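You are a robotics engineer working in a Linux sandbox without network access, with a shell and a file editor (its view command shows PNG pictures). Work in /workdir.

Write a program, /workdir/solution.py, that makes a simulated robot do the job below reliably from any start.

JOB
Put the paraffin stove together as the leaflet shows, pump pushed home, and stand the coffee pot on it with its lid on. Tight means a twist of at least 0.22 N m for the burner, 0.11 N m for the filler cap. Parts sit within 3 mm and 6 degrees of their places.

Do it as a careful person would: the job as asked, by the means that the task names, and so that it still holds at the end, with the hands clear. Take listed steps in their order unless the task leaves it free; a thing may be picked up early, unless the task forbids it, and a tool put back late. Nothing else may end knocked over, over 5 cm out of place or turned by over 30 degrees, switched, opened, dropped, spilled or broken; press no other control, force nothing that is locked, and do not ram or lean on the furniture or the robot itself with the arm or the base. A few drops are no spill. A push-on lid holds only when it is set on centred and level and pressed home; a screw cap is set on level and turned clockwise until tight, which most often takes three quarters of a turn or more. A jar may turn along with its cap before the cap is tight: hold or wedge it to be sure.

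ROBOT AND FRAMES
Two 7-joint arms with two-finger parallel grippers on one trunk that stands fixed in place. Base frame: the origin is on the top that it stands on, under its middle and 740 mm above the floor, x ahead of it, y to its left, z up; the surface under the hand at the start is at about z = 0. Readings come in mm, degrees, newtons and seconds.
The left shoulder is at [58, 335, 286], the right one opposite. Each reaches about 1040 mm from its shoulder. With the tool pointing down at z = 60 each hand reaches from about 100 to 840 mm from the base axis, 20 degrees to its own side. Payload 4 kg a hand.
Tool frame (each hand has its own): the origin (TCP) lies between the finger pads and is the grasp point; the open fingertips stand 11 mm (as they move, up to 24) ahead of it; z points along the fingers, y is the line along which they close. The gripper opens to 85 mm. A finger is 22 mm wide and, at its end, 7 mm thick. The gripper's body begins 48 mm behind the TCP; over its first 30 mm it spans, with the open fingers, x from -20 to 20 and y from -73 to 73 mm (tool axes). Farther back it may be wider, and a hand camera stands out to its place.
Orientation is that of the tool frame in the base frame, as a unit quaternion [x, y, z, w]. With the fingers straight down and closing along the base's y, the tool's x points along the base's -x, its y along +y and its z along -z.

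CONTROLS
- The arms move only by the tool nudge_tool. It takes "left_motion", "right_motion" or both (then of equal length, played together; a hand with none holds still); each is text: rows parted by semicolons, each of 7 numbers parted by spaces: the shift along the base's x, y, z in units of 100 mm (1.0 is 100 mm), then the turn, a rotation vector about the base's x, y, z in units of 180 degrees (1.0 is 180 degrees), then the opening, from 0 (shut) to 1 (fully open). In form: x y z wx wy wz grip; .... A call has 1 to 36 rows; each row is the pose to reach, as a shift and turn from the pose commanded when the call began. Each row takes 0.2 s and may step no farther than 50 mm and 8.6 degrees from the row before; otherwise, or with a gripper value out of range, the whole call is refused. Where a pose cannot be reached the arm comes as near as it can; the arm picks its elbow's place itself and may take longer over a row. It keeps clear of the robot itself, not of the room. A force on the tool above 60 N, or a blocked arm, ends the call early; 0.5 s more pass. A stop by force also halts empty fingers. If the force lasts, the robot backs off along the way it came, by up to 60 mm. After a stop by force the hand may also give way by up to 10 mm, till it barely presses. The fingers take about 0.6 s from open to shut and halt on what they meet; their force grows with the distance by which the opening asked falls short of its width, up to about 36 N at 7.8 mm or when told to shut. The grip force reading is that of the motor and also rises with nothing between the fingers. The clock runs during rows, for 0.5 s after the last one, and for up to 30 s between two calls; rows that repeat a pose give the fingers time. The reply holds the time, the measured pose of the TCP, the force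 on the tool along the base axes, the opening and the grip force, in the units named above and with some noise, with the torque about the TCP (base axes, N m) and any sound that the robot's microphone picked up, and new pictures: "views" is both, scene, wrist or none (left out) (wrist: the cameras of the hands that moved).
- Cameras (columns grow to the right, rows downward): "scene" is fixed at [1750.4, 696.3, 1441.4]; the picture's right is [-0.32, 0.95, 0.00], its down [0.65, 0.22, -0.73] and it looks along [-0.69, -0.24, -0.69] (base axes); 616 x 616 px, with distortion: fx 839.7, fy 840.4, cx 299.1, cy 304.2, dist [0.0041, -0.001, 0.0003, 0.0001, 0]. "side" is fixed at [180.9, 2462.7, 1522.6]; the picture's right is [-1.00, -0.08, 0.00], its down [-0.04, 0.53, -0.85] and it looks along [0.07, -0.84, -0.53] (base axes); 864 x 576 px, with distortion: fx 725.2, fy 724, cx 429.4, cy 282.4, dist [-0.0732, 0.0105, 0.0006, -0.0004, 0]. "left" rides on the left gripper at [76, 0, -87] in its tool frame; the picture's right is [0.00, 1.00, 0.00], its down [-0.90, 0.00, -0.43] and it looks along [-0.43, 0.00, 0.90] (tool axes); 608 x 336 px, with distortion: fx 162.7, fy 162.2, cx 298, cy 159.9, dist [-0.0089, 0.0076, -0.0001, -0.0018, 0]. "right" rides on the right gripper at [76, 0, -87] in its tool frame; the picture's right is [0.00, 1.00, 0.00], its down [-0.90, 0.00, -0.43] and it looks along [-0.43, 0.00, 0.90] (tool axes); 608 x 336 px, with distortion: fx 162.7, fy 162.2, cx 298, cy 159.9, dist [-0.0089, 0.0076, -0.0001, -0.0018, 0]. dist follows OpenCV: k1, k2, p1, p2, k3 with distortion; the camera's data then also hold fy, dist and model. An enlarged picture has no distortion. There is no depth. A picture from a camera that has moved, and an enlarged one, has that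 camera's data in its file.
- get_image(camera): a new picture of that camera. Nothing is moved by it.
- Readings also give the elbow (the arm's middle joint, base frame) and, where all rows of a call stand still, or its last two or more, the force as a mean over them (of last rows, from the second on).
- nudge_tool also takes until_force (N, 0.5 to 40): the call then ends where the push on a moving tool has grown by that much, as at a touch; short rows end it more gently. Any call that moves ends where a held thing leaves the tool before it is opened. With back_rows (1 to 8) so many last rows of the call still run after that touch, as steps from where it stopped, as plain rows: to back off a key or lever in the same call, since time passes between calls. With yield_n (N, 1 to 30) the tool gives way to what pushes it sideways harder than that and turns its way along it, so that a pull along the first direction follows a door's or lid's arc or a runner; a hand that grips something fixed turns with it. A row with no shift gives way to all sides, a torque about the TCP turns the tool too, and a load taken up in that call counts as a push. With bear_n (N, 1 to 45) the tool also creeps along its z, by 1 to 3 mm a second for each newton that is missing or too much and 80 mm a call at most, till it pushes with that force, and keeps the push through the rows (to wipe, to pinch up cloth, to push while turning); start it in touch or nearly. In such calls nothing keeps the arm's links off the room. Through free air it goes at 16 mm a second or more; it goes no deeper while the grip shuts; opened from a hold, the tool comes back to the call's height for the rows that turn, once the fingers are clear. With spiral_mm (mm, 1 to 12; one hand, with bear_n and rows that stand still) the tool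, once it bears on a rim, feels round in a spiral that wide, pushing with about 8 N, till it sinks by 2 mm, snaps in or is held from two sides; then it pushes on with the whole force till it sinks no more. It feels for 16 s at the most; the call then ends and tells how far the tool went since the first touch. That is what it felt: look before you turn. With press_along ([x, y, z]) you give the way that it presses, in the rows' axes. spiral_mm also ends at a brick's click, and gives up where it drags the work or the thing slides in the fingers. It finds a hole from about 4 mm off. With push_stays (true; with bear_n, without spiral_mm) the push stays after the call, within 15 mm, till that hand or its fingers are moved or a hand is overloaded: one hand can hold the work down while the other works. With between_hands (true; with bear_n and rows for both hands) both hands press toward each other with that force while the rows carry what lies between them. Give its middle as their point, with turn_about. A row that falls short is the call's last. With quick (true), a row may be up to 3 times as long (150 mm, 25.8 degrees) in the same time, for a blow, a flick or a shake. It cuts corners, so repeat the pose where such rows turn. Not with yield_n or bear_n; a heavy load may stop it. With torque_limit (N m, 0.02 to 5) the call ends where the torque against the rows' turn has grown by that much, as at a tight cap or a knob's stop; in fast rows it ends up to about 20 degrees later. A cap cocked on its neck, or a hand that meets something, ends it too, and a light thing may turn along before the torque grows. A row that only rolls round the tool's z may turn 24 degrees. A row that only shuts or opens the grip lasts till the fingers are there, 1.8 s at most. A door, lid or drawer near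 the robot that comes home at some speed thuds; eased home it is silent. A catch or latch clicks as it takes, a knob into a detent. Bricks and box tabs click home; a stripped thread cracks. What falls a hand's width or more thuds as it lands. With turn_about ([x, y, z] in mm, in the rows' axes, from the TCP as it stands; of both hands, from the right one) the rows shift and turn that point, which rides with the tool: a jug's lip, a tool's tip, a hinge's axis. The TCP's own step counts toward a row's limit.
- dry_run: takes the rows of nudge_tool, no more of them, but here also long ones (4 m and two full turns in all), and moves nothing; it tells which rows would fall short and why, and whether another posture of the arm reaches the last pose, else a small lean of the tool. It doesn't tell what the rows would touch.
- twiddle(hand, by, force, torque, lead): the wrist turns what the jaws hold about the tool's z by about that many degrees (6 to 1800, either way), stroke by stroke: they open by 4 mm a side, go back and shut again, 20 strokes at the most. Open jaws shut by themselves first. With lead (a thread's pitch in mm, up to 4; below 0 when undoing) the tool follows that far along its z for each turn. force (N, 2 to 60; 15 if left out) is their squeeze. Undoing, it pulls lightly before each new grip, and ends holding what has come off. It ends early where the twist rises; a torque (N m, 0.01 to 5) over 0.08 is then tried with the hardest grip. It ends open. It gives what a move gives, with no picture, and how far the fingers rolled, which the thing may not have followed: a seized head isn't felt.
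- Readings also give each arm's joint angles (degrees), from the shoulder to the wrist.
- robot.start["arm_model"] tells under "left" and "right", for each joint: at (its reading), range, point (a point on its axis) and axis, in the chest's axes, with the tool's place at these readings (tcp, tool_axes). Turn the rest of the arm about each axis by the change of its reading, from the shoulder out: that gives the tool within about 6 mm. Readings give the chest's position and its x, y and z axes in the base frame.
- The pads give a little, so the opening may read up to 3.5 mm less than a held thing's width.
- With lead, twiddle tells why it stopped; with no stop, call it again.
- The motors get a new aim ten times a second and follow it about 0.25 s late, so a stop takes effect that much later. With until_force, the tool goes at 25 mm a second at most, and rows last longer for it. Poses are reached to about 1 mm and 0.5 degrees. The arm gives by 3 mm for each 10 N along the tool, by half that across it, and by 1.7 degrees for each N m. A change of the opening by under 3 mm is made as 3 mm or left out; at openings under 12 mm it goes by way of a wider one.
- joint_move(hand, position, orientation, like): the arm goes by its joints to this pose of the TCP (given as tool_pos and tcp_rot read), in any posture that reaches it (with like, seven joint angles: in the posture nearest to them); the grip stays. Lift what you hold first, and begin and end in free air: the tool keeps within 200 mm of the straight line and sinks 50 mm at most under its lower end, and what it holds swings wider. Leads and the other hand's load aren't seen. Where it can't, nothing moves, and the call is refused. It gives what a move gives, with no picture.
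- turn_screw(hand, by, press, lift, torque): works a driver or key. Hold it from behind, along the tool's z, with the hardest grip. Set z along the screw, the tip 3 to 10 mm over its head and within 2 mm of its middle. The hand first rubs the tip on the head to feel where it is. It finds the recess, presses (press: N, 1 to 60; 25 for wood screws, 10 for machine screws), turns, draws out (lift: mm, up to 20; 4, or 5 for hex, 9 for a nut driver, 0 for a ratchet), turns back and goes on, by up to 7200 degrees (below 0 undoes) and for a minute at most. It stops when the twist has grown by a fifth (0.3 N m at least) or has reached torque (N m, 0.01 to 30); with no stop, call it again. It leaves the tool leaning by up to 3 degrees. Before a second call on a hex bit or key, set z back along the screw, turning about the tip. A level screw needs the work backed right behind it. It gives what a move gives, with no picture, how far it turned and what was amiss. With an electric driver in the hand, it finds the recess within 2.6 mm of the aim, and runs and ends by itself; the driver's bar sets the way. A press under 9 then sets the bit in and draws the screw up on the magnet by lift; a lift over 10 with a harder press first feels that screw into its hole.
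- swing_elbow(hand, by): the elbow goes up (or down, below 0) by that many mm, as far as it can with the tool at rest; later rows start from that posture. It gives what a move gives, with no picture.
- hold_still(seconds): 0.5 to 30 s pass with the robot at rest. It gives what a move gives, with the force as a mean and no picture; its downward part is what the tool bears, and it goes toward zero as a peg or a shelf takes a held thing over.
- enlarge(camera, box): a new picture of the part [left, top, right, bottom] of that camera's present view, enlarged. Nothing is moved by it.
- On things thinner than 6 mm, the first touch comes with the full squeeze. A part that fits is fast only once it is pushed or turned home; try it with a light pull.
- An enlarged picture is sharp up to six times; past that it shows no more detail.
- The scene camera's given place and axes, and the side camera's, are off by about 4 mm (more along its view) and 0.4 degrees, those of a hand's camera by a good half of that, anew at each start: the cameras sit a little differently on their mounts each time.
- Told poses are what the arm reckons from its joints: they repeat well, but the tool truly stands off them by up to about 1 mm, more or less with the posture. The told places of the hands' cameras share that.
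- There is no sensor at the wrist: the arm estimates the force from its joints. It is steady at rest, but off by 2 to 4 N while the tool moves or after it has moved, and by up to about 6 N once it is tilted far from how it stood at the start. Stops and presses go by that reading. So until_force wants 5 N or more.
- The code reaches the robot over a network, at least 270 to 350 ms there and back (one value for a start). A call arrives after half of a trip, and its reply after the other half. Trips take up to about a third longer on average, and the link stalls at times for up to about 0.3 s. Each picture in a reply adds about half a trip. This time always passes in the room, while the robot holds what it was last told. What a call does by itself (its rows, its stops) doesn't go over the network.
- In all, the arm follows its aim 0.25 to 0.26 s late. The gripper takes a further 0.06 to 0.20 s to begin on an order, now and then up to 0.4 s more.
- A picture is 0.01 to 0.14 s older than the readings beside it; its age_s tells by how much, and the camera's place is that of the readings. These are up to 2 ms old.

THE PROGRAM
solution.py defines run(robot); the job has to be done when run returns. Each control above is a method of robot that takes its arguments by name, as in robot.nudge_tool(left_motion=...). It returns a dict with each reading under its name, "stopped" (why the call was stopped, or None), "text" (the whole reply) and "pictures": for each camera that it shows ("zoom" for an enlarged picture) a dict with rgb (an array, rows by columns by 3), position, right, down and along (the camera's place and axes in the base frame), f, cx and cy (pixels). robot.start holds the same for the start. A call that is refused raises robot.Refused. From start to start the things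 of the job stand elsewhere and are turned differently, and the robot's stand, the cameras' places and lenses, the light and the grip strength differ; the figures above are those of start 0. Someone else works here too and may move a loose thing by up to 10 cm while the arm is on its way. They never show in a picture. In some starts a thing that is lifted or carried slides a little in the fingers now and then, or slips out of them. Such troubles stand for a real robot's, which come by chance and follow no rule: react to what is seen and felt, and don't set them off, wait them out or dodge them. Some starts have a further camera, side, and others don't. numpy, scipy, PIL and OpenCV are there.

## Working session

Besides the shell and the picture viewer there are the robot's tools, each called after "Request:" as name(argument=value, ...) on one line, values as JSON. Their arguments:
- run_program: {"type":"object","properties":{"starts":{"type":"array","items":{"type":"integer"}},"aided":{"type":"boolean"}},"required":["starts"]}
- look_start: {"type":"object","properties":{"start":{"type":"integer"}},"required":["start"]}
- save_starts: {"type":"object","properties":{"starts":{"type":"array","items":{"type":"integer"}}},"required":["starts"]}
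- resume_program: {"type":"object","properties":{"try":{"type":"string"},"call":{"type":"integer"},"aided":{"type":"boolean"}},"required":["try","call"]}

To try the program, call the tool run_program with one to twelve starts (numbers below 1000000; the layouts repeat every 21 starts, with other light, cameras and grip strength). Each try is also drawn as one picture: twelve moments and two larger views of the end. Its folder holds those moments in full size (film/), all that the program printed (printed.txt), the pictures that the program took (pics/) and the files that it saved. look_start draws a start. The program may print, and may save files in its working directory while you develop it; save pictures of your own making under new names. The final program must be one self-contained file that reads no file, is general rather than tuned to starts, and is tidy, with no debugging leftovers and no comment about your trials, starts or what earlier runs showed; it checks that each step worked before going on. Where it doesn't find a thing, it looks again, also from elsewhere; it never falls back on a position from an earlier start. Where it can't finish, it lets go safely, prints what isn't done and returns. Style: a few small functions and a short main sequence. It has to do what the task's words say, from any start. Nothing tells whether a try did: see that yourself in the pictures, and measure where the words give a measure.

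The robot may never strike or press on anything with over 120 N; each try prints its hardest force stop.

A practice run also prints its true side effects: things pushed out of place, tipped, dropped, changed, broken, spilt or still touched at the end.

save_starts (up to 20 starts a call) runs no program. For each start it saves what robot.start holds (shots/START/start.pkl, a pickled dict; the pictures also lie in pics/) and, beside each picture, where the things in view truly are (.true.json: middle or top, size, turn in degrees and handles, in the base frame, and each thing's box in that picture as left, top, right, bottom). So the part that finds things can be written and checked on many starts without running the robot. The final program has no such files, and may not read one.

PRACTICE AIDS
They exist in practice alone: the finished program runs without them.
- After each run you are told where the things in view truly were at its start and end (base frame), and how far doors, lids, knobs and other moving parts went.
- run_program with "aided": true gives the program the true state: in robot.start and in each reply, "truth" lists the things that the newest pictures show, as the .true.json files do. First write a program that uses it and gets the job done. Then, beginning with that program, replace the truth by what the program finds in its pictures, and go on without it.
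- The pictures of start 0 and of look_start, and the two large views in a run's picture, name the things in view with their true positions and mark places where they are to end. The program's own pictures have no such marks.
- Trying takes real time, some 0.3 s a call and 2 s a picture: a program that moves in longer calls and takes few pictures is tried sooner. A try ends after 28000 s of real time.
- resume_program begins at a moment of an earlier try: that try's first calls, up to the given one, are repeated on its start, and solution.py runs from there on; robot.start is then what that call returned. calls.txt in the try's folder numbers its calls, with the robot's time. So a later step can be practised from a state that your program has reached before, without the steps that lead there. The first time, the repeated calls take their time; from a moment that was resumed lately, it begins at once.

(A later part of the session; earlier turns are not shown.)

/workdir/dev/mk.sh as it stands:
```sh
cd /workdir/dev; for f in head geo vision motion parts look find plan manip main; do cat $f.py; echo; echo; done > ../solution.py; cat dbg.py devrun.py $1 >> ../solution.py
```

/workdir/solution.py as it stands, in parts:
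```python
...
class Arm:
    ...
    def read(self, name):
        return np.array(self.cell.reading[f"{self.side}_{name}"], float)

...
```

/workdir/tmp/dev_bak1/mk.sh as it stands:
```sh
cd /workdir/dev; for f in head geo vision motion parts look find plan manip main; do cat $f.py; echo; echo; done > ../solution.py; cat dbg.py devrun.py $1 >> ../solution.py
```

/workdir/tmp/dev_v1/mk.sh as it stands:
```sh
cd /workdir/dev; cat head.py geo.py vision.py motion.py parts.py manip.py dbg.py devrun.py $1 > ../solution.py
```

```bash
cd /workdir && cat dev/plan.py dev/main.py
```

```text
# ---------------------------------------------------------------- choosing grasps

Grasp = namedtuple("Grasp", "pose width cost")
LEANS = (0, -12, 12, -24, 24, -36, 36, -48, 48)
HOVER, GAPE = 70, 20


def pinches(width, places, leans=LEANS, depth=9, floor=-np.inf):
    """Grasps from above each place and closing along its y, leaned about that line. The fingers reach depth
    past the place, less where they would come below the floor."""
    grasps = []
    for place in places:
        for lean in leans:
            c, s = np.cos(np.radians(lean)), abs(np.sin(np.radians(lean)))
            rise = max(0, floor - (place[2, 3] - depth * c - 11 * s))
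            grasps.append(Grasp(shift(z=rise) @ place @ turn(Y, lean) @ DOWN @ shift(z=depth - fingertip(width)), width, (lean / 25) ** 2))
    return grasps


def both_ways(*places):
    return [place @ turn(Z, angle) for place in places for angle in (0, 180)]


def socket_holds(*sockets):
    """Grasps that hold the tank by a leg's socket, leaned away from it."""
    places = [socket @ shift(6, 0, 48) for socket in sockets]
    return [g._replace(pose=g.pose @ turn(Z, angle), cost=g.cost / 4) for g in pinches(10.6, places, range(0, 61, 12)) for angle in (0, 180)]


def pot_grasps():
    """By the rim, and from the side by the handle."""
    rim = [turn(Z, angle) @ shift(43, 0, 82) @ turn(Y, -20) @ turn(Z, 90) for angle in (60, 90, 120, 150, 210, 240, 270, 300)]
    handle = [shift(90.3, 0, 57) @ turn(Y, -14.4) @ turn(Z, angle) for angle in range(-90, 91, 15)]
    sideways = [g._replace(pose=g.pose @ turn(Z, angle), cost=6) for g in pinches(10.2, handle, (66, 78)) for angle in (0, 180)]
    return pinches(4, both_ways(*rim), depth=20) + sideways


GRASPS = {
    "tank": pinches(17.8, shift(z=88) @ SPINS, LEANS[:5], floor=79),
    "pump": pinches(19.6, both_ways(shift(z=87) @ turn(Y, -90)), depth=7),
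    "filler cap": pinches(27, [shift(z=12)], floor=3),
    "spirit cup": pinches(50.5, [shift(z=10)], floor=2),
    "burner": pinches(47, [shift(z=43)], LEANS + (-60, 60, -72, 72)),
    "small cap": pinches(22, [shift(z=20)], floor=9),
    "large cap": pinches(39.3, [shift(z=21)], floor=10),
    "leg": pinches(4, both_ways(shift(-3, 0, 150))),
    "ring": pinches(46, both_ways(shift(57) @ turn(Z, 90) @ shift(z=10)), floor=1.5),
    "pot": pot_grasps(),
    "lid": pinches(22, [shift(z=35)], floor=25),
}


def reaching(tools):
    """The poses that a hand passes as it comes to a grasp along its fingers."""
    return [tools @ shift(z=-back) for back in (HOVER, 35, 12, 0)]


def lifting(tools):
    return reaching(tools) + [shift(z=25) @ tools, shift(z=60) @ tools]


def way_costs(hand, way, obstacles, opening):
    """How bad each of several ways is; way[k][i] is the k-th pose of the i-th of them."""
    stages = np.array([hand.inverse(poses) for poses in way])
    cost = np.max([hand.strain(postures) for postures in stages], 0) + (tilt(way[0]) / 45) ** 2
    cost[(np.ptp(stages, axis=0) > [50, 50, 50, 50, 50, 50, 150]).any(1) | (way[0][:, 2, 2] > -0.15)] = np.inf
    gap = np.where(np.isfinite(cost), 40.0, 0)
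    for postures in stages[::-1]:
        if (ok := gap > 0.5).any():
            gap[ok] = np.minimum(gap[ok], hand.clearance(postures[ok], obstacles, opening))
    return np.where(gap > 0.5, cost + 6 / (1 + np.abs(gap)), np.inf)


def grasp_costs(hand, thing, pose, grasps, way, obstacles):
    """For each grasp on the thing in that pose: how bad it is along the way, and the best pose for the tool."""
    tools = product(thing.variants(pose), np.array([grasp.pose for grasp in grasps]))
    opening = max(grasp.width for grasp in grasps) + GAPE
    cost = way_costs(hand, way(tools), obstacles, opening).reshape(-1, len(grasps)) + [grasp.cost for grasp in grasps]
    return cost.min(0), tools[cost.argmin(0) * len(grasps) + np.arange(len(grasps))]


def seat_costs(hand, thing, step, grasps):
    """For each grasp: how bad it is for the step, the tool's pose at the seat, and the other hand's grasp on the tank."""
    cell, base = hand.cell, hand.cell.the(step.base)
    goal, holds = base.pose @ step.seat, [(0, None)]

    def way(tools):
        poses = reaching(tools) + [frame(step.entry * part * goal[:3, 2]) @ tools for part in (0.5, 1)] + [hover(step, goal) @ tools]
        return poses + [tools @ turn(Z, angle) for angle in (40, 80, 120) if step.torque]

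    if step.holds:
        cost, tools = grasp_costs(hand.other, base, base.pose, step.holds, reaching, cell.obstacles(thing))
        if step.torque:
            above = cKDTree(ball_points(chain(apply(goal, 150 * Z), apply(goal, 400 * Z), 75, 6)))
            cost += (40 - hand.other.clearance(hand.other.inverse(tools), above, GAPE)) / 10
        holds = [(cost[i], step.holds[i]) for i in np.argsort(cost)[:6] if np.isfinite(cost[i])]
    best = [(np.inf, None, None)] * len(grasps)
    for hold_cost, hold in holds:
        holder = hold and hand.other.body_points(base.pose @ hold.pose, base.pose @ hold.pose @ shift(z=-HOVER))
        cost, tools = grasp_costs(hand, thing, goal, grasps, way, cell.obstacles(thing, extra=holder))
        if step.torque:
            cost[tilt(tools) > 5 + 30 * (hand.held is thing)] = np.inf
        best = [min(old, (c + hold_cost, tool, hold), key=lambda option: option[0]) for old, c, tool in zip(best, cost, tools)]
    return best


def hover(step, goal, height=32):
    """The shift from a seat to where the part waits before it."""
    return frame((step.entry + 7) * goal[:3, 2] + height * Z)


def free_spots(cell, thing, number):
    """Poses in which the thing could stand on the table, clear of the others and among them."""
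    hull = ConvexHull([t.middle[:2] for t in cell.things] + [hand.shoulder[:2] for hand in cell.hands])
    places = shift(380) @ grid(260, 420, step=20)
    places = places[(places[:, :2, 3] @ hull.equations[:, :2].T + hull.equations[:, 2]).max(1) < 0]
    poses = product(places, SPINS[:1] if thing.shape.symmetric else SPINS[::3])
    skin = thinned(thing.shape.skin, 15)
    room = cell.obstacles(thing).query(skin @ poses[:, :3, :3].transpose(0, 2, 1) + poses[:, None, :3, 3], distance_upper_bound=70)[0].min(1)
    order = np.argsort(norm(poses[:, :2, 3] - [380, 0], axis=1) / 12 - np.minimum(room, 60))
    poses = poses[order][room[order] > 15]
    return poses[np.sort(np.unique(np.c_[poses[:, :2, 3] // 100, poses[:, :2, 0].round(2)], axis=0, return_index=True)[1])][:number]


def pick_costs(cell, thing, pose):
    return {hand: grasp_costs(hand, thing, pose, GRASPS[thing.kind], lifting, cell.obstacles(thing)) for hand in cell.hands}


def fit_costs(cell, thing, step, grasps):
    return {hand: np.array([option[0] for option in seat_costs(hand, thing, step, grasps)]) for hand in cell.hands}


def best_plan(thing, first, plans):
    """From (cost of each grasp, hand, spot): the hand, the grasp, the tool's pose for it and the spot."""
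    cost, hand, spot = min(plans, key=lambda plan: plan[0].min())
    log("plan", thing.kind, hand.side, round(cost.min(), 1), "grasp", cost.argmin(), "first", round(first[hand][0][cost.argmin()], 1), None if spot is None else show(spot))  # dev
    if not np.isfinite(cost.min()):
        raise Failed(f"neither hand can take the {thing.kind} to its place")
    return hand, GRASPS[thing.kind][cost.argmin()], first[hand][1][cost.argmin()], spot


def choose(cell, thing, step):
    """How to take the thing for the step; the spot is None unless it has to be set down in between and taken anew."""
    first, last = pick_costs(cell, thing, thing.pose), fit_costs(cell, thing, step, GRASPS[thing.kind])
    plans = [(first[hand][0] + last[hand], hand, None) for hand in cell.hands]
    if thing.kind not in ("pump", "leg") and min(plan[0].min() for plan in plans) > 8:
        for spot in free_spots(cell, thing, 16):
            there = pick_costs(cell, thing, spot)
            onward = min((there[hand][0] + last[hand]).min() for hand in cell.hands)
            plans += [(first[hand][0] + there[hand][0] + onward + 3, hand, spot) for hand in cell.hands]
    return best_plan(thing, first, plans)


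def trouble(cell, steps, limit=np.inf):
    """How awkward the steps that take both hands are with the tank where it stands, counted up to the limit."""
    total = 0
    for step in steps:
        if step.holds and total < limit:
            thing = cell.the(step.kind)
            last = fit_costs(cell, thing, step, GRASPS[step.kind][:1 if step.torque else None])
            first = None if step.torque else pick_costs(cell, thing, thing.pose)
            total += min((last[hand] + (first[hand][0] if first else 0)).min() for hand in cell.hands)
    return total


def choose_stand(cell, steps):
    """How to take the tank to a spot that is much handier for the steps, or None."""
    tank, plans, limit = cell.the("tank"), [], trouble(cell, steps) - 4
    log("trouble", round(limit + 4, 1))  # dev
    if limit < 8:
        return None
    here, first = tank.pose, pick_costs(cell, tank, tank.pose)
    for spot in free_spots(cell, tank, 48):
        tank.pose = spot
        onward, there = trouble(cell, steps, limit), pick_costs(cell, tank, spot)
        for hand in cell.hands:
            if (cost := first[hand][0] + there[hand][0] + onward).min() < limit:
                plans, limit = [(cost, hand, spot)], cost.min()
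    tank.pose = here
    return best_plan(tank, first, plans) if plans else None
# ---------------------------------------------------------------- the job

# A part goes to its seat on its base along the seat's z, of which the last "entry" mm lie in or on the base.
# It may stop "slack" mm short when it is first set on.
Step = namedtuple("Step", "kind base seat entry slack past enter finish holds torque", defaults=(2, 2, lower, None, (), 0))
STEPS = [
    Step("pump", "tank", TUBE @ shift(z=27), 67, enter=insert, finish=push_home, holds=socket_holds(SOCKETS[1])),
    Step("filler cap", "tank", FILLER_STUD @ shift(z=78), 10, 7.5, finish=screw, holds=socket_holds(*SOCKETS), torque=0.2),
    Step("spirit cup", "tank", shift(z=90), 14),
    Step("burner", "tank", shift(z=93), 11, 8, finish=screw, holds=socket_holds(*SOCKETS), torque=0.35),
    Step("small cap", "tank", shift(z=137), 14, 6, past=8),
    Step("large cap", "tank", shift(z=137), 22, 6, past=8),
    *(Step("leg", "tank", socket @ shift(z=20), 38, 4, past=6) for socket in SOCKETS),
    Step("ring", "tank", shift(z=176), 9, 4, past=6),
    Step("pot", "ring", shift(z=10), 3, 3, past=6),
    Step("lid", "pot", shift(z=81), 11, 12, past=6, finish=press),
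]
TRIES = 6


def fetch(cell, thing, step):
    """Gets the part into a hand that can fit it. Gives that hand."""
    for _ in range(4):
        for hand in cell.hands:
            if hand.held is thing:
                if np.isfinite(fit_costs(cell, thing, step, grasp_now(hand))[hand][0]):
                    return hand
                put_aside(hand)
        hand, grasp, tool, spot = choose(cell, thing, step)
        pick(hand, thing, grasp, tool, 0 if started(cell, step) else 60)
        if spot is not None:
            set_down(hand, spot)
    raise Failed(f"the {thing.kind} can't be got hold of in the right way")


def make_room(cell, step):
    """Moves the tank where both hands can't work well on it as it stands."""
    for hand in cell.hands:
        if hand.held:
            put_aside(hand)
    if plan := choose_stand(cell, STEPS):
        hand, grasp, tool, spot = plan
        pick(hand, cell.the("tank"), grasp, tool, 60)
        set_down(hand, spot)


def assemble(cell, step):
    log("######", step.kind)  # dev
    install(fetch(cell, cell.the(step.kind), step), step)


def persist(cell, action, step):
    """Tries the action until it works; after each failure the hands draw back and whatever is missing is looked for."""
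    for _ in range(TRIES):
        find_lost(cell)
        try:
            return action(cell, step)
        except Failed as trouble:
            print(f"Trying again: {trouble}.")
            log("!!!! FAILED", trouble)  # dev
            back_off(cell, step)
    raise Failed(f"the {step.kind} could not be fitted")


def clear_hands(cell):
    for hand in cell.hands:
        with suppress(Failed):
            if hand.held:
                put_aside(hand)
            hand.park()


def run(robot):
    robot = begin(robot)  # dev
    cell, steps = Cell(robot), list(STEPS)
    try:
        survey(cell)
        persist(cell, make_room, steps[0])
        while steps:
            persist(cell, assemble, steps[0])
            steps.pop(0)
        print("The stove is put together and the pot stands on it with its lid on.")
    except Failed as trouble:
        print(f"Stopped: {trouble}. Not fitted: {', '.join(step.kind for step in steps)}.")
    clear_hands(cell)
    log("cpu", round(time.process_time() - robot.t0))  # dev
```

```bash
cd /workdir && cat dev/manip.py dev/dbg.py dev/devrun.py dev/lg.sh dev/mock.py
```

```text
# ---------------------------------------------------------------- taking and placing

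def close_on(hand, thing, tool, grasp):
    """From the hover, goes on to the grasp and shuts the fingers."""
    hand.grip = grasp.width + GAPE
    hand.settle(tool @ shift(z=-30))
    blocked = hand.move(tool, 5, until_force=12)
    if not blocked:
        hand.set_grip(0)
    if blocked or abs(hand.opening - grasp.width) > max(1.2, min(3, grasp.width / 3)):
        let_go(hand, grasp.width)
        raise thing.missed()


def pick(hand, thing, grasp, tool, lift):
    hold = inv(thing.pose) @ tool
    hand.other.park()
    hand.set_grip(FULL)
    hand.travel(tool @ shift(z=-HOVER))
    if not recheck(hand.cell, thing, [hand.zoom(thing.corners, 18)]):
        raise thing.missed()
    close_on(hand, thing, thing.pose @ hold, grasp)
    hand.held, hand.in_hand, hand.width = thing, inv(hand.pose) @ thing.pose, hand.opening
    hand.settle(shift(z=lift) @ hand.aim, 10)


def let_go(hand, width=None):
    hand.held = None
    hand.set_grip(min(FULL, (width or hand.opening) + GAPE))
    hand.settle(hand.aim @ shift(z=-HOVER), 15)


def grasp_now(hand):
    return [Grasp(inv(hand.in_hand), hand.width, 0)]


def set_down(hand, spot):
    """Stands the held thing on the table."""
    thing = hand.held
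    (cost,), (tool,) = grasp_costs(hand, thing, spot, grasp_now(hand), lifting, hand.cell.obstacles())
    spot = tool @ hand.in_hand
    hand.travel(shift(z=60) @ tool)
    hand.settle(shift(z=25) @ tool)
    look_in_hand(hand, [hand.zoom(thing.corners, 15)])
    hand.settle(shift(z=8) @ spot @ inv(hand.in_hand))
    hand.move(shift(z=-3) @ spot @ inv(hand.in_hand), 2, until_force=6)
    let_go(hand)
    thing.rest_at(spot)


def put_aside(hand):
    """Sets the held thing down wherever there is room for it."""
    cell, thing = hand.cell, hand.held
    for spot in free_spots(cell, thing, 40):
        if np.isfinite(grasp_costs(hand, thing, spot, grasp_now(hand), lifting, cell.obstacles())[0][0]):
            return set_down(hand, spot)
    raise Failed(f"there is no room to put the {thing.kind} down")


def started(cell, step):
    """Whether a part that is pushed or screwed in is some way in already, so that it must not be lifted."""
    off = inv(cell.the(step.base).pose @ step.seat) @ cell.the(step.kind).pose
    return bool(step.holds) and norm(off[:2, 3]) < 5 and abs(off[2, 3]) < min(20, step.entry - 6) and tilt(off) < 8


def back_off(cell, step):
    """Takes the hands clear after something went wrong; a held part stays in its hand."""
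    goal = cell.the(step.base).pose @ step.seat
    for hand in sorted(cell.hands, key=lambda hand: not hand.held):
        hand.aim = hand.pose
        with suppress(Failed):
            if hand.held and not started(cell, step):
                near = norm((hand.held.pose - goal)[:3, 3]) < step.entry + 20
                hand.settle(frame((step.entry + 20) * goal[:3, 2] if near else 30 * Z) @ hand.pose, 5)
            elif hand.duty not in ("parked", "watching"):
                let_go(hand, hand.width if hand.held else hand.opening)


def bring(hand, step, seat):
    """Carries the held part to just before its seat."""
    thing, base = hand.held, hand.cell.the(step.base)
    goal = base.pose @ seat
    tool = goal @ inv(hand.in_hand)
    hand.other.park()
    hand.travel(hover(step, goal) @ tool)
    busy = hand.body_points(hand.pose, tool, tool @ shift(z=-HOVER))
    look_in_hand(hand, watch(hand, thing, base, apply(goal, step.entry * Z), busy))


def line_up(hand, step, seat):
    """Moves the part before its seat, and looks, until it is in line with it. Gives the tool's pose at the seat."""
    thing, base = hand.held, hand.cell.the(step.base)
    for _ in range(4):
        goal = base.pose @ seat
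        tool = goal @ inv(hand.in_hand)
        hand.settle(hover(step, goal, 0) @ tool)
        look_in_hand(hand, watch(hand, thing, base, apply(goal, step.entry * Z)))
        distance, angle = apart(tool, base.pose @ seat @ inv(hand.in_hand))
        if distance < 2.5 and angle < 1.5:
            break
    goal = base.pose @ seat
    hand.settle(frame((step.entry + 3) * goal[:3, 2]) @ goal @ inv(hand.in_hand))
    return goal @ inv(hand.in_hand)


def steady(hand, base, hold):
    """Takes hold of the tank."""
    tool = base.pose @ hold.pose
    hand.set_grip(hold.width + GAPE)
    hand.travel(tool @ shift(z=-HOVER))
    close_on(hand, base, tool, hold)
    hand.duty = "holding"


def shortfall(hand, tool, way):
    return (hand.pose[:3, 3] - tool[:3, 3]) @ way


def lower(hand, step, tool, way):
    """Sets the part on its seat, feeling for the way in where it meets an edge."""
    hand.move(frame(-step.past * way) @ tool, 2, until_force=9)
    log("   lowered", round(shortfall(hand, tool, way), 2))  # dev
    if shortfall(hand, tool, way) > step.slack and hand.held.shape.symmetric:
        hand.play([hand.aim] * 3, bear_n=10, spiral_mm=3, press_along=(-way).tolist())
        log("   spiralled", round(shortfall(hand, tool, way), 2))  # dev
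    if shortfall(hand, tool, way) > step.slack:
        raise Failed(f"the {step.kind} didn't go in")


def insert(hand, step, tool, way):
    """Puts the pump's leather into the tube."""
    hand.move(frame((step.entry - 20) * way) @ tool, 3, until_force=9)


def push_home(hand, step, tool, way):
    """Pushes the pump in, step by step, until the hands have come as close together as it takes."""
    holder = hand.other.pose
    hand.move(frame(12 * way) @ tool, 3, until_force=20)
    if shortfall(hand, tool, way) > 25:
        raise Failed("the pump didn't go in")
    for _ in range(20):
        short = shortfall(hand, tool, way) - shortfall(hand.other, holder, way)
        force = hand.read("contact_force") @ way
        log("   push", round(short, 1), round(force, 1))  # dev
        if force > 48 or (short < 1 and force > 12):
            break
        hand.move(frame(-3 * way) @ hand.aim, 2)
    hand.move(frame(max(0, force) / 1.4 * way) @ hand.aim, 3)


def screw(hand, step, tool, way):
    """Starts the thread with the part as it is held, then takes it squarely and turns it until it is tight."""
    thing, width = hand.held, hand.width
    axis, start = frame((tool @ hand.in_hand)[:3, 3]), hand.aim
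    if shortfall(hand, tool, way) > 2.5:
        hand.play([shift(z=-0.2 * i) @ axis @ turn(Z, -8 * i) @ inv(axis) @ start for i in range(1, 12)], torque_limit=0.6)
    square = thing.variants(tool @ hand.in_hand) @ GRASPS[thing.kind][0].pose
    square = min(square, key=lambda pose: apart(pose, tool)[1])
    height, hand.held, tight = max(0, shortfall(hand, tool, way)), None, 0
    hand.set_grip(width + 12)
    for _ in range(30):
        hand.settle(shift(z=height) @ square)
        stopped = hand.command("twiddle", hand=hand.side, by=120, lead=1.5, torque=step.torque, force=20)
        log("   twiddled", round(height, 2), hand.posture[6].round(), stopped)  # dev
        hand.grip = width + 12
        height, tight = max(0, height - 0.5), tight + 1 if stopped else 0
        if tight == 2:
            break
    else:
        raise Failed(f"the {thing.kind} doesn't come tight")
    hand.aim = hand.pose


def press(hand, step, tool, way):
    """Presses the lid home."""
    for _ in range(3):
        hand.move(frame(-4 * way) @ hand.aim, 1)
        log("   pressed", round(shortfall(hand, tool, way), 2), hand.read("contact_force"))  # dev
    hand.move(tool)


def inspect(hand, thing, step):
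    """Checks that the part sits in its place."""
    cell, base = hand.cell, hand.cell.the(step.base)
    views = watch(hand, thing, base, apply(base.pose @ step.seat, step.entry * Z))
    goal = base.pose @ step.seat
    moves = grid(6, 6, 14) if step.kind != "pump" else grid(14, 14, 4)
    thing.lost = not locate(cell, thing, views, goal, moves, FREE, frame(apply(goal, thing.shape.middle)))
    off = inv(goal) @ thing.pose
    distance = norm(apply(off, thing.shape.middle) - thing.shape.middle)
    angle = tilt(off) if thing.shape.symmetric else apart(off, np.eye(4))[1]
    log(f"== {thing.kind} off {distance:.1f} mm {angle:.1f} deg", show(off))  # dev
    thing.level, thing.dropped = thing.pose[2, 3], thing.lost
    if thing.lost or distance > 2.5 or angle > 5:
        raise Failed(f"the {thing.kind} doesn't sit in its place")


def install(hand, step):
    """Fits the part that the hand holds."""
    cell, thing, base = hand.cell, hand.held, hand.cell.the(step.base)
    (_, tool, hold), = seat_costs(hand, thing, step, grasp_now(hand))
    seat = inv(base.pose) @ tool @ hand.in_hand
    if not started(cell, step):
        bring(hand, step, seat)
        tool = line_up(hand, step, seat)
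        step.enter(hand, step, tool, (base.pose @ seat)[:3, 2])
    if hold:
        steady(hand.other, base, hold)
    if step.finish:
        step.finish(hand, step, tool, (base.pose @ seat)[:3, 2])
    let_go(hand, hand.width)
    thing.pose = base.pose @ seat
    if hold:
        let_go(hand.other)
    inspect(hand, thing, step)
    if step.base == "tank" and step.kind != "ring":
        base.shape = base.shape.joined(thing.shape, step.seat)
        cell.things.remove(thing)
    else:
        thing.rest_at(frame(thing.pose[:3, 3], (base.pose @ step.seat)[:3, :3]))
import json,pickle,glob,os,sys,time
from PIL import Image
import warnings; warnings.filterwarnings('ignore',message='Gimbal')
np.set_printoptions(precision=2,suppress=True,linewidth=200)
def loadpic(p):
    d=json.load(open(p+'.json')); d={k:(np.array(v) if isinstance(v,list) else v) for k,v in d.items()}; d['rgb']=np.array(Image.open(p+'.png').convert('RGB')); return d
def overlay(view,items,k=1.0,crop=False):
    im=cv2.resize(np.ascontiguousarray(view.rgb[:,:,::-1]),None,fx=k,fy=k,interpolation=cv2.INTER_CUBIC)
    allp=[]
    for shape,pose in items:
        t=Trace(shape,pose,view,1)
        if not len(t.local): continue
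        m=t.residuals(pose,0.4)[1]; allp.append(t.pixels)
        for p,mm in zip(t.pixels,m):
            cv2.circle(im,tuple(np.int32(((p+.5)*k-.5)*16)),10,(0,255,0) if mm>.4 else (255,0,255),-1,cv2.LINE_AA,4)
    if crop and allp:
        p=np.vstack(allp)*k; a=np.maximum(p.min(0)-20,0).astype(int); b=(p.max(0)+20).astype(int); im=im[a[1]:b[1],a[0]:b[0]]
    return np.ascontiguousarray(im[::-1,::-1])
def sheet(ims,out,width=1900):
    rows=[[]];w=0
    for im in ims:
        if w+im.shape[1]>width and rows[-1]: rows.append([]);w=0
        rows[-1].append(im);w+=im.shape[1]
    W=max(sum(i.shape[1] for i in r) for r in rows)
    M=np.zeros((sum(max(i.shape[0] for i in r) for r in rows),W,3),np.uint8);y=0
    for r in rows:
        x=0
        for i in r: M[y:y+i.shape[0],x:x+i.shape[1]]=i;x+=i.shape[1]
        y+=max(i.shape[0] for i in r)
    cv2.imwrite(out,M)
def show(T):
    return f"{T[:3,3].round(2)} ypr {Rot.from_matrix(T[:3,:3]).as_euler('ZYX',degrees=True).round(2)}"
def fitshape(make,par,free,pose,views,spread,mount=None,iters=4,reach=2.0,sd=2.0):
    from scipy.spatial import cKDTree
    par=dict(par)
    for it in range(iters):
        s=make(**par); pose,sc=refine(s,pose,views,spread,reach if it==0 else 1.0,mount)
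        disp=[]
        for k in free:
            q=dict(par);q[k]+=0.02; s2=make(**q); d,i=cKDTree(s2.points).query(s.points); D=(s2.points[i]-s.points)/0.02; D[d>0.08]=0; disp.append(D)
        tree=cKDTree(s.points)
        n=len(free); sp=np.r_[spread,np.multiply([3,3,3,.3,.3,.3],mount is not None)]*np.tile([1,1,1]+[np.pi/180]*3,2)+1e-7
        H=np.diag(np.r_[1/sp**2,np.full(n,1/sd**2)]);b=np.zeros(12+n)
        sig=max(0.25,0.9*0.65**it)
        for v in views:
            t=Trace(s,pose,v,2.5)
            if not len(t.local): continue
            gap,m=t.residuals(pose,sig); Jp,Jc=t.slopes(pose); idx=tree.query(t.local)[1]
            J=np.c_[Jp,Jc,np.array([(Jp[:,:3]*D[idx]).sum(1) for D in disp]).T]
            w=t.weight*m/(m+.2)/(3*t.scale*.3)**2
            H+=J.T@(J*w[:,None]);b+=J.T@(w*gap)
        st=np.linalg.solve(H,b); pose=twisted(pose,st[:6])
        if mount is not None: mount[:]=twisted(mount,st[6:12])
        for k,d in zip(free,st[12:]): par[k]+=d
    sdv=np.sqrt(np.diag(np.linalg.inv(H)))[12:]
    print('score',round(sc,3),show(pose)); print(' '.join(f'{k}={par[k]:.2f}({e:.2f})' for k,e in zip(free,sdv)))
    return par,pose
# ---- development only
LOG = None
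def log(*a):
    print(*a, file=LOG, flush=True)
LAX = False
class Counted:
    def __init__(self, robot):
        self.robot, self.n, self.start, self.Refused, self.t0 = robot, 0, robot.start, robot.Refused, time.process_time()
    def __getattr__(self, name):
        def call(**a):
            self.n += 1
            try: r = getattr(self.robot, name)(**a)
            except self.Refused as e:
                log(f'#{self.n} {name} REFUSED {e}'); raise
            sides = [s for s in ('left', 'right') if f'{s}_motion' in a or a.get('hand') == s]
            opts = {k: v for k, v in a.items() if k not in ('left_motion', 'right_motion', 'position', 'orientation', 'like', 'hand')}
            extra = [l for l in r.get('text', '').split('\n') if l and not l.startswith(('time:', 'left_', 'right_', 'chest ', 'head pan', 'hardest press', 'stops so far', 'left joints allow', 'right joints allow', 'truth'))]
            if name == 'enlarge': extra = []
            if name == 'dry_run': sides, extra = [], extra[:2]
            log(f'#{self.n} t={r.get("time")} {name} {opts or ""}', *[f'{s[0].upper()} p={r[s + "_tool_pos"]} F={r[s + "_contact_force"]} T={r[s + "_ft_torque"]} w={r[s + "_opening"]} g={r[s + "_finger_force"]}' + (f' q={np.round(r[s + "_joint angles"]).astype(int).tolist()}' if name == 'joint_move' else '') for s in sides], ' | '.join(extra)[:420])
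            return r
        return call
def at(t, dx=0, z=0, dyaw=0): return shift(t['centre'][0], t['centre'][1], z) @ turn(Z, t['yaw'] + dyaw) @ shift(dx)
def truth_poses(T):
    W = {}
    for t in T:
        n = t['name']
        simple = {'spirit cup': 'spirit cup', 'small burner cap': 'small cap', 'large burner cap': 'large cap', 'filler cap': 'filler cap', 'burner peg': 'peg', 'pot ring': 'ring', 'coffee pot lid': 'lid', 'copper coffee pot': 'pot', 'stove leaflet': 'leaflet'}
        if n in simple: W[simple[n]] = at(t)
        elif n == 'stove tank': W['tank'] = at(t, 2.5)
        elif n == 'pump plunger': W['pump'] = at(t, -48, 20, -90) @ turn(Y, 90); W['pump rest'] = at(t, 0, 0, -90)
        elif n == 'burner': W['burner'] = frame(t['centre']) @ turn(Y, t['tilt']) @ shift(z=-29)
        elif n == 'leg stand': W['leg stand'] = at(t, 0, 0, -90)
    if 'leg stand' not in W:
        L = [t for t in T if t['name'] == 'stove leg']; t = dict(L[0], centre=np.mean([l['centre'] for l in L], 0)); W['leg stand'] = at(t, 6)
    return W
def layout_of(start):
    A = pickle.load(open('/workdir/tmp/allth.pkl', 'rb'))
    k = min(A, key=lambda k: sum(norm(np.subtract(t['centre'], A[k][t['name']]['centre'])) if t['name'] in A[k] else 100 for t in start['truth'] if t['name'] != 'stove leg'))
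    return k, list(A[k].values())
def truth_world(cell, T):
    W = truth_poses(T)
    cell.things = [Thing(k, p) for k, p in W.items()] + [Thing('leg', W['leg stand'] @ p) for p in LEG_PLACES]
    if 'peg' in W:
        P = W['peg']; cell.wall = np.r_[P[:2, 1], P[:2, 1] @ P[:2, 3] + 575]
def save(cell, name):
    robot = cell.robot; cell.robot = None; pics = cell.reading.pop('pictures', None)
    pickle.dump(cell, open(f'ck_{name}_{robot.n}.pkl', 'wb')); cell.robot = robot
    log(f'==== checkpoint {name} call {robot.n} cpu {time.process_time() - robot.t0:.0f}')
def restore(robot, pattern):
    f = sorted(glob.glob('/workdir/runs/' + pattern))[-1]
    cell = pickle.load(open(f, 'rb')); cell.robot = robot; robot.n = int(f.split('_')[-1][:-4]); cell.reading.update(robot.start)
    for h in cell.hands:
        if not hasattr(h, 'aim'): h.aim = h.pose
    return cell
def begin(robot):
    global LOG
    import __main__
    for c in (Cell, Hand, Arm, Thing, Shape, View):
        c.__module__ = '__main__'; setattr(__main__, c.__name__, c)
    LOG = open('log.txt', 'w')
    return Counted(robot)
SHOT = [0]
def keep(name, views, items):
    SHOT[0] += 1
    with open('fits.pkl', 'ab') as f:
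        pickle.dump(dict(n=SHOT[0], kind=name, pose=items[0][1], pieces=len(items[0][0].pieces), views=[dict(told=v.told, mount=v.mount.copy(), f=v.f, centre=v.centre, blockers=[(s.pieces, p) for s, p in v.blockers if len(s.pieces) < 12]) for v in views]), f)
    sheet([overlay(v, items) for v in views], f'fit{SHOT[0]:03d}_{name.replace(" ", "_")}.jpg')
# lg.sh run [pattern to drop]
grep -v "^#[0-9]" /workdir/runs/$1/log.txt | grep -v "${2:-zzzz}" | sed -E 's/ypr//g; s/ moved \[[^]]*\] *\[[^]]*\]//; s/([0-9]\.[0-9])[0-9]([] ].*\[)/\1\2/g; s/  */ /g; s/\[ /[/g; s/ \]/]/g; s/ located / /' | cut -c1-${W:-110}
# kinematic mock: python3 dev/mock.py [layouts]
import sys
exec(open('/workdir/dev/lib.py').read())
import io
A=pickle.load(open('/workdir/tmp/allth.pkl','rb'))
class Mock:
    class Refused(Exception): pass
    def __init__(s,k):
        s.start=pickle.load(open(f'/workdir/shots/{k}/start.pkl','rb')); s.n=0; s.stop=False
    def put(s,h,q,w=None):
        T=h.forward(q[None])[2][0]
        r={f'{h.side}_tool_pos':T[:3,3],f'{h.side}_tcp_rot':Rot.from_matrix(T[:3,:3]).as_quat(),f'{h.side}_joint angles':q*h.signs,'stopped':None}
        if w is not None: r[f'{h.side}_opening']=w
        return r
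    def hand(s,side): return [h for h in s.cell.hands if h.side==side][0]
    def joint_move(s,hand,position,like,orientation):
        h=s.hand(hand); s.n+=1; return s.put(h,np.array(like)*h.signs)
    def nudge_tool(s,**a):
        side='left' if 'left_motion' in a else 'right'; h=s.hand(side); v=np.array(a[side+'_motion'].split(';')[-1].split(),float)
        T=frame(h.aim[:3,3]+100*v[:3],Rot.from_rotvec(v[3:6]*np.pi).as_matrix()@h.aim[:3,:3]); q=h.inverse(T[None])[0]
        if not np.isfinite(h.strain(q[None])[0]): print('      row out of range',side,q.round())
        return s.put(h,q,v[6]*85 if v[6]>0 else s.width.get(side,0))
    def twiddle(s,hand,**a): return dict(stopped='tight')
def _close(hand,thing,tool,grasp,_c=close_on):
    hand.cell.robot.width[hand.side]=grasp.width; _c(hand,thing,tool,grasp)
close_on=_close
def locate(cell,thing,views,guess,*a,**k): thing.pose=guess; return True
def refine(shape,pose,*a,**k): return pose,1
def among_things(c,t,v): return v
def keep(*a): pass
class FV:
    def __init__(s,h): s.told=h.pose@h.camera; s.mount=np.eye(4)
Hand.zoom=lambda h,*a: FV(h)
_gs=Hand.go_see
def gs(h,point,distance,slant,seen=(),ignored=(),across=0*X,busy=None):
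    ok=_gs(h,point,distance,slant,seen,ignored,across,busy); r=unit((h.pose@h.camera)[:3,3]-point)
    if across.any(): NOTE.append(f'[{np.degrees(np.arccos(r[2])):.0f},{abs(r@across):.1f}]' if ok else '[NO VIEW]')
    return ok
Hand.go_see=gs
NOTE=[]
_rt=Arm.route
def rt(h,goal):
    w=_rt(h,goal)
    if w is None and os.environ.get('V'):
        ob=h.cell.obstacles(extra=h.other.body_points()); ends=np.array([h.posture,goal])
        print('   no route',NOTE[-3:],h.side,ends.round().astype(int).tolist(),'gaps',h.clearance(ends,ob,load=True).round(),'other',h.other.posture.round().astype(int))
    return w
Arm.route=rt
def log(*a):
    if a[0]=='trouble': NOTE.append(f'T{a[1]}')
    if a[0]=='plan': NOTE.append(f'{a[2][0].upper()}{a[3]}'+('' if a[-1] is None else '>'))
for k in ([int(a) for a in sys.argv[1:]] or range(21)):
    t0=time.time(); robot=Mock(k); robot.width={}; cell=robot.cell=Cell(robot)
    T=list(A[k].values())
    truth_world(cell,T); NOTE.clear()
    try:
        for h in cell.hands: calibrate(h)
        make_room(cell)
        for step in STEPS:
            NOTE.append('| '+step.kind[:4])
            try: assemble(cell,step)
            except Failed as e:
                NOTE.append(f'FAILED({e})')
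                for h in cell.hands: h.held=None
                t=cell.the(step.kind); b=cell.the(step.base); t.rest_at(b.pose@step.seat)
                if step.base=='tank' and step.kind!='ring': b.shape=b.shape.joined(t.shape,step.seat); cell.things.remove(t)
                for h in cell.hands: cell.reading.update(robot.put(h,np.array([0,-5,0,60,0,105,0.]),85)); h.duty=None; h.aim=h.pose; h.grip=85
    except Failed as e: NOTE.append(f'ABORT({e})')
    print(k,f'{time.time()-t0:.0f}s',robot.n,' '.join(NOTE),flush=True)
```

```bash
cd /workdir && sh dev/mk.sh none.py && python3 -m pyflakes solution.py 2>&1 | head; python3 -c "
import ast;ast.parse(open('solution.py').read());print('ok')"; free -m; tail -3 tmp/mon.txt; cat dev/mon.sh; df -h /workdir | tail -1; du -sh runs
```

```text
python3.13: No module named pyflakes
ok
               total        used        free      shared  buff/cache   available
Mem:            3984         276        3786          13          91        3708
Swap:              0           0           0
13644  0.2       64 /process_api --firecracker-init --addr 0.0.0.0:2024 --max-ws-buffer-size 32768 --block-local-connections --log-vsock-port 5002 --c
 5036  0.0        0 bash /dev/fd/3
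# samples memory/cpu while runs go on
while true; do (date +%T; free -m | sed -n 2p; ps -eo rss,pcpu,cputimes,cmd --sort=-rss | head -4 | cut -c1-150) > /workdir/tmp/mon.now; cat /workdir/tmp/mon.now >> /workdir/tmp/mon.txt; sleep 20; done
/dev/vda        252G  2.9G   79G   4% /
1.2G	runs
```

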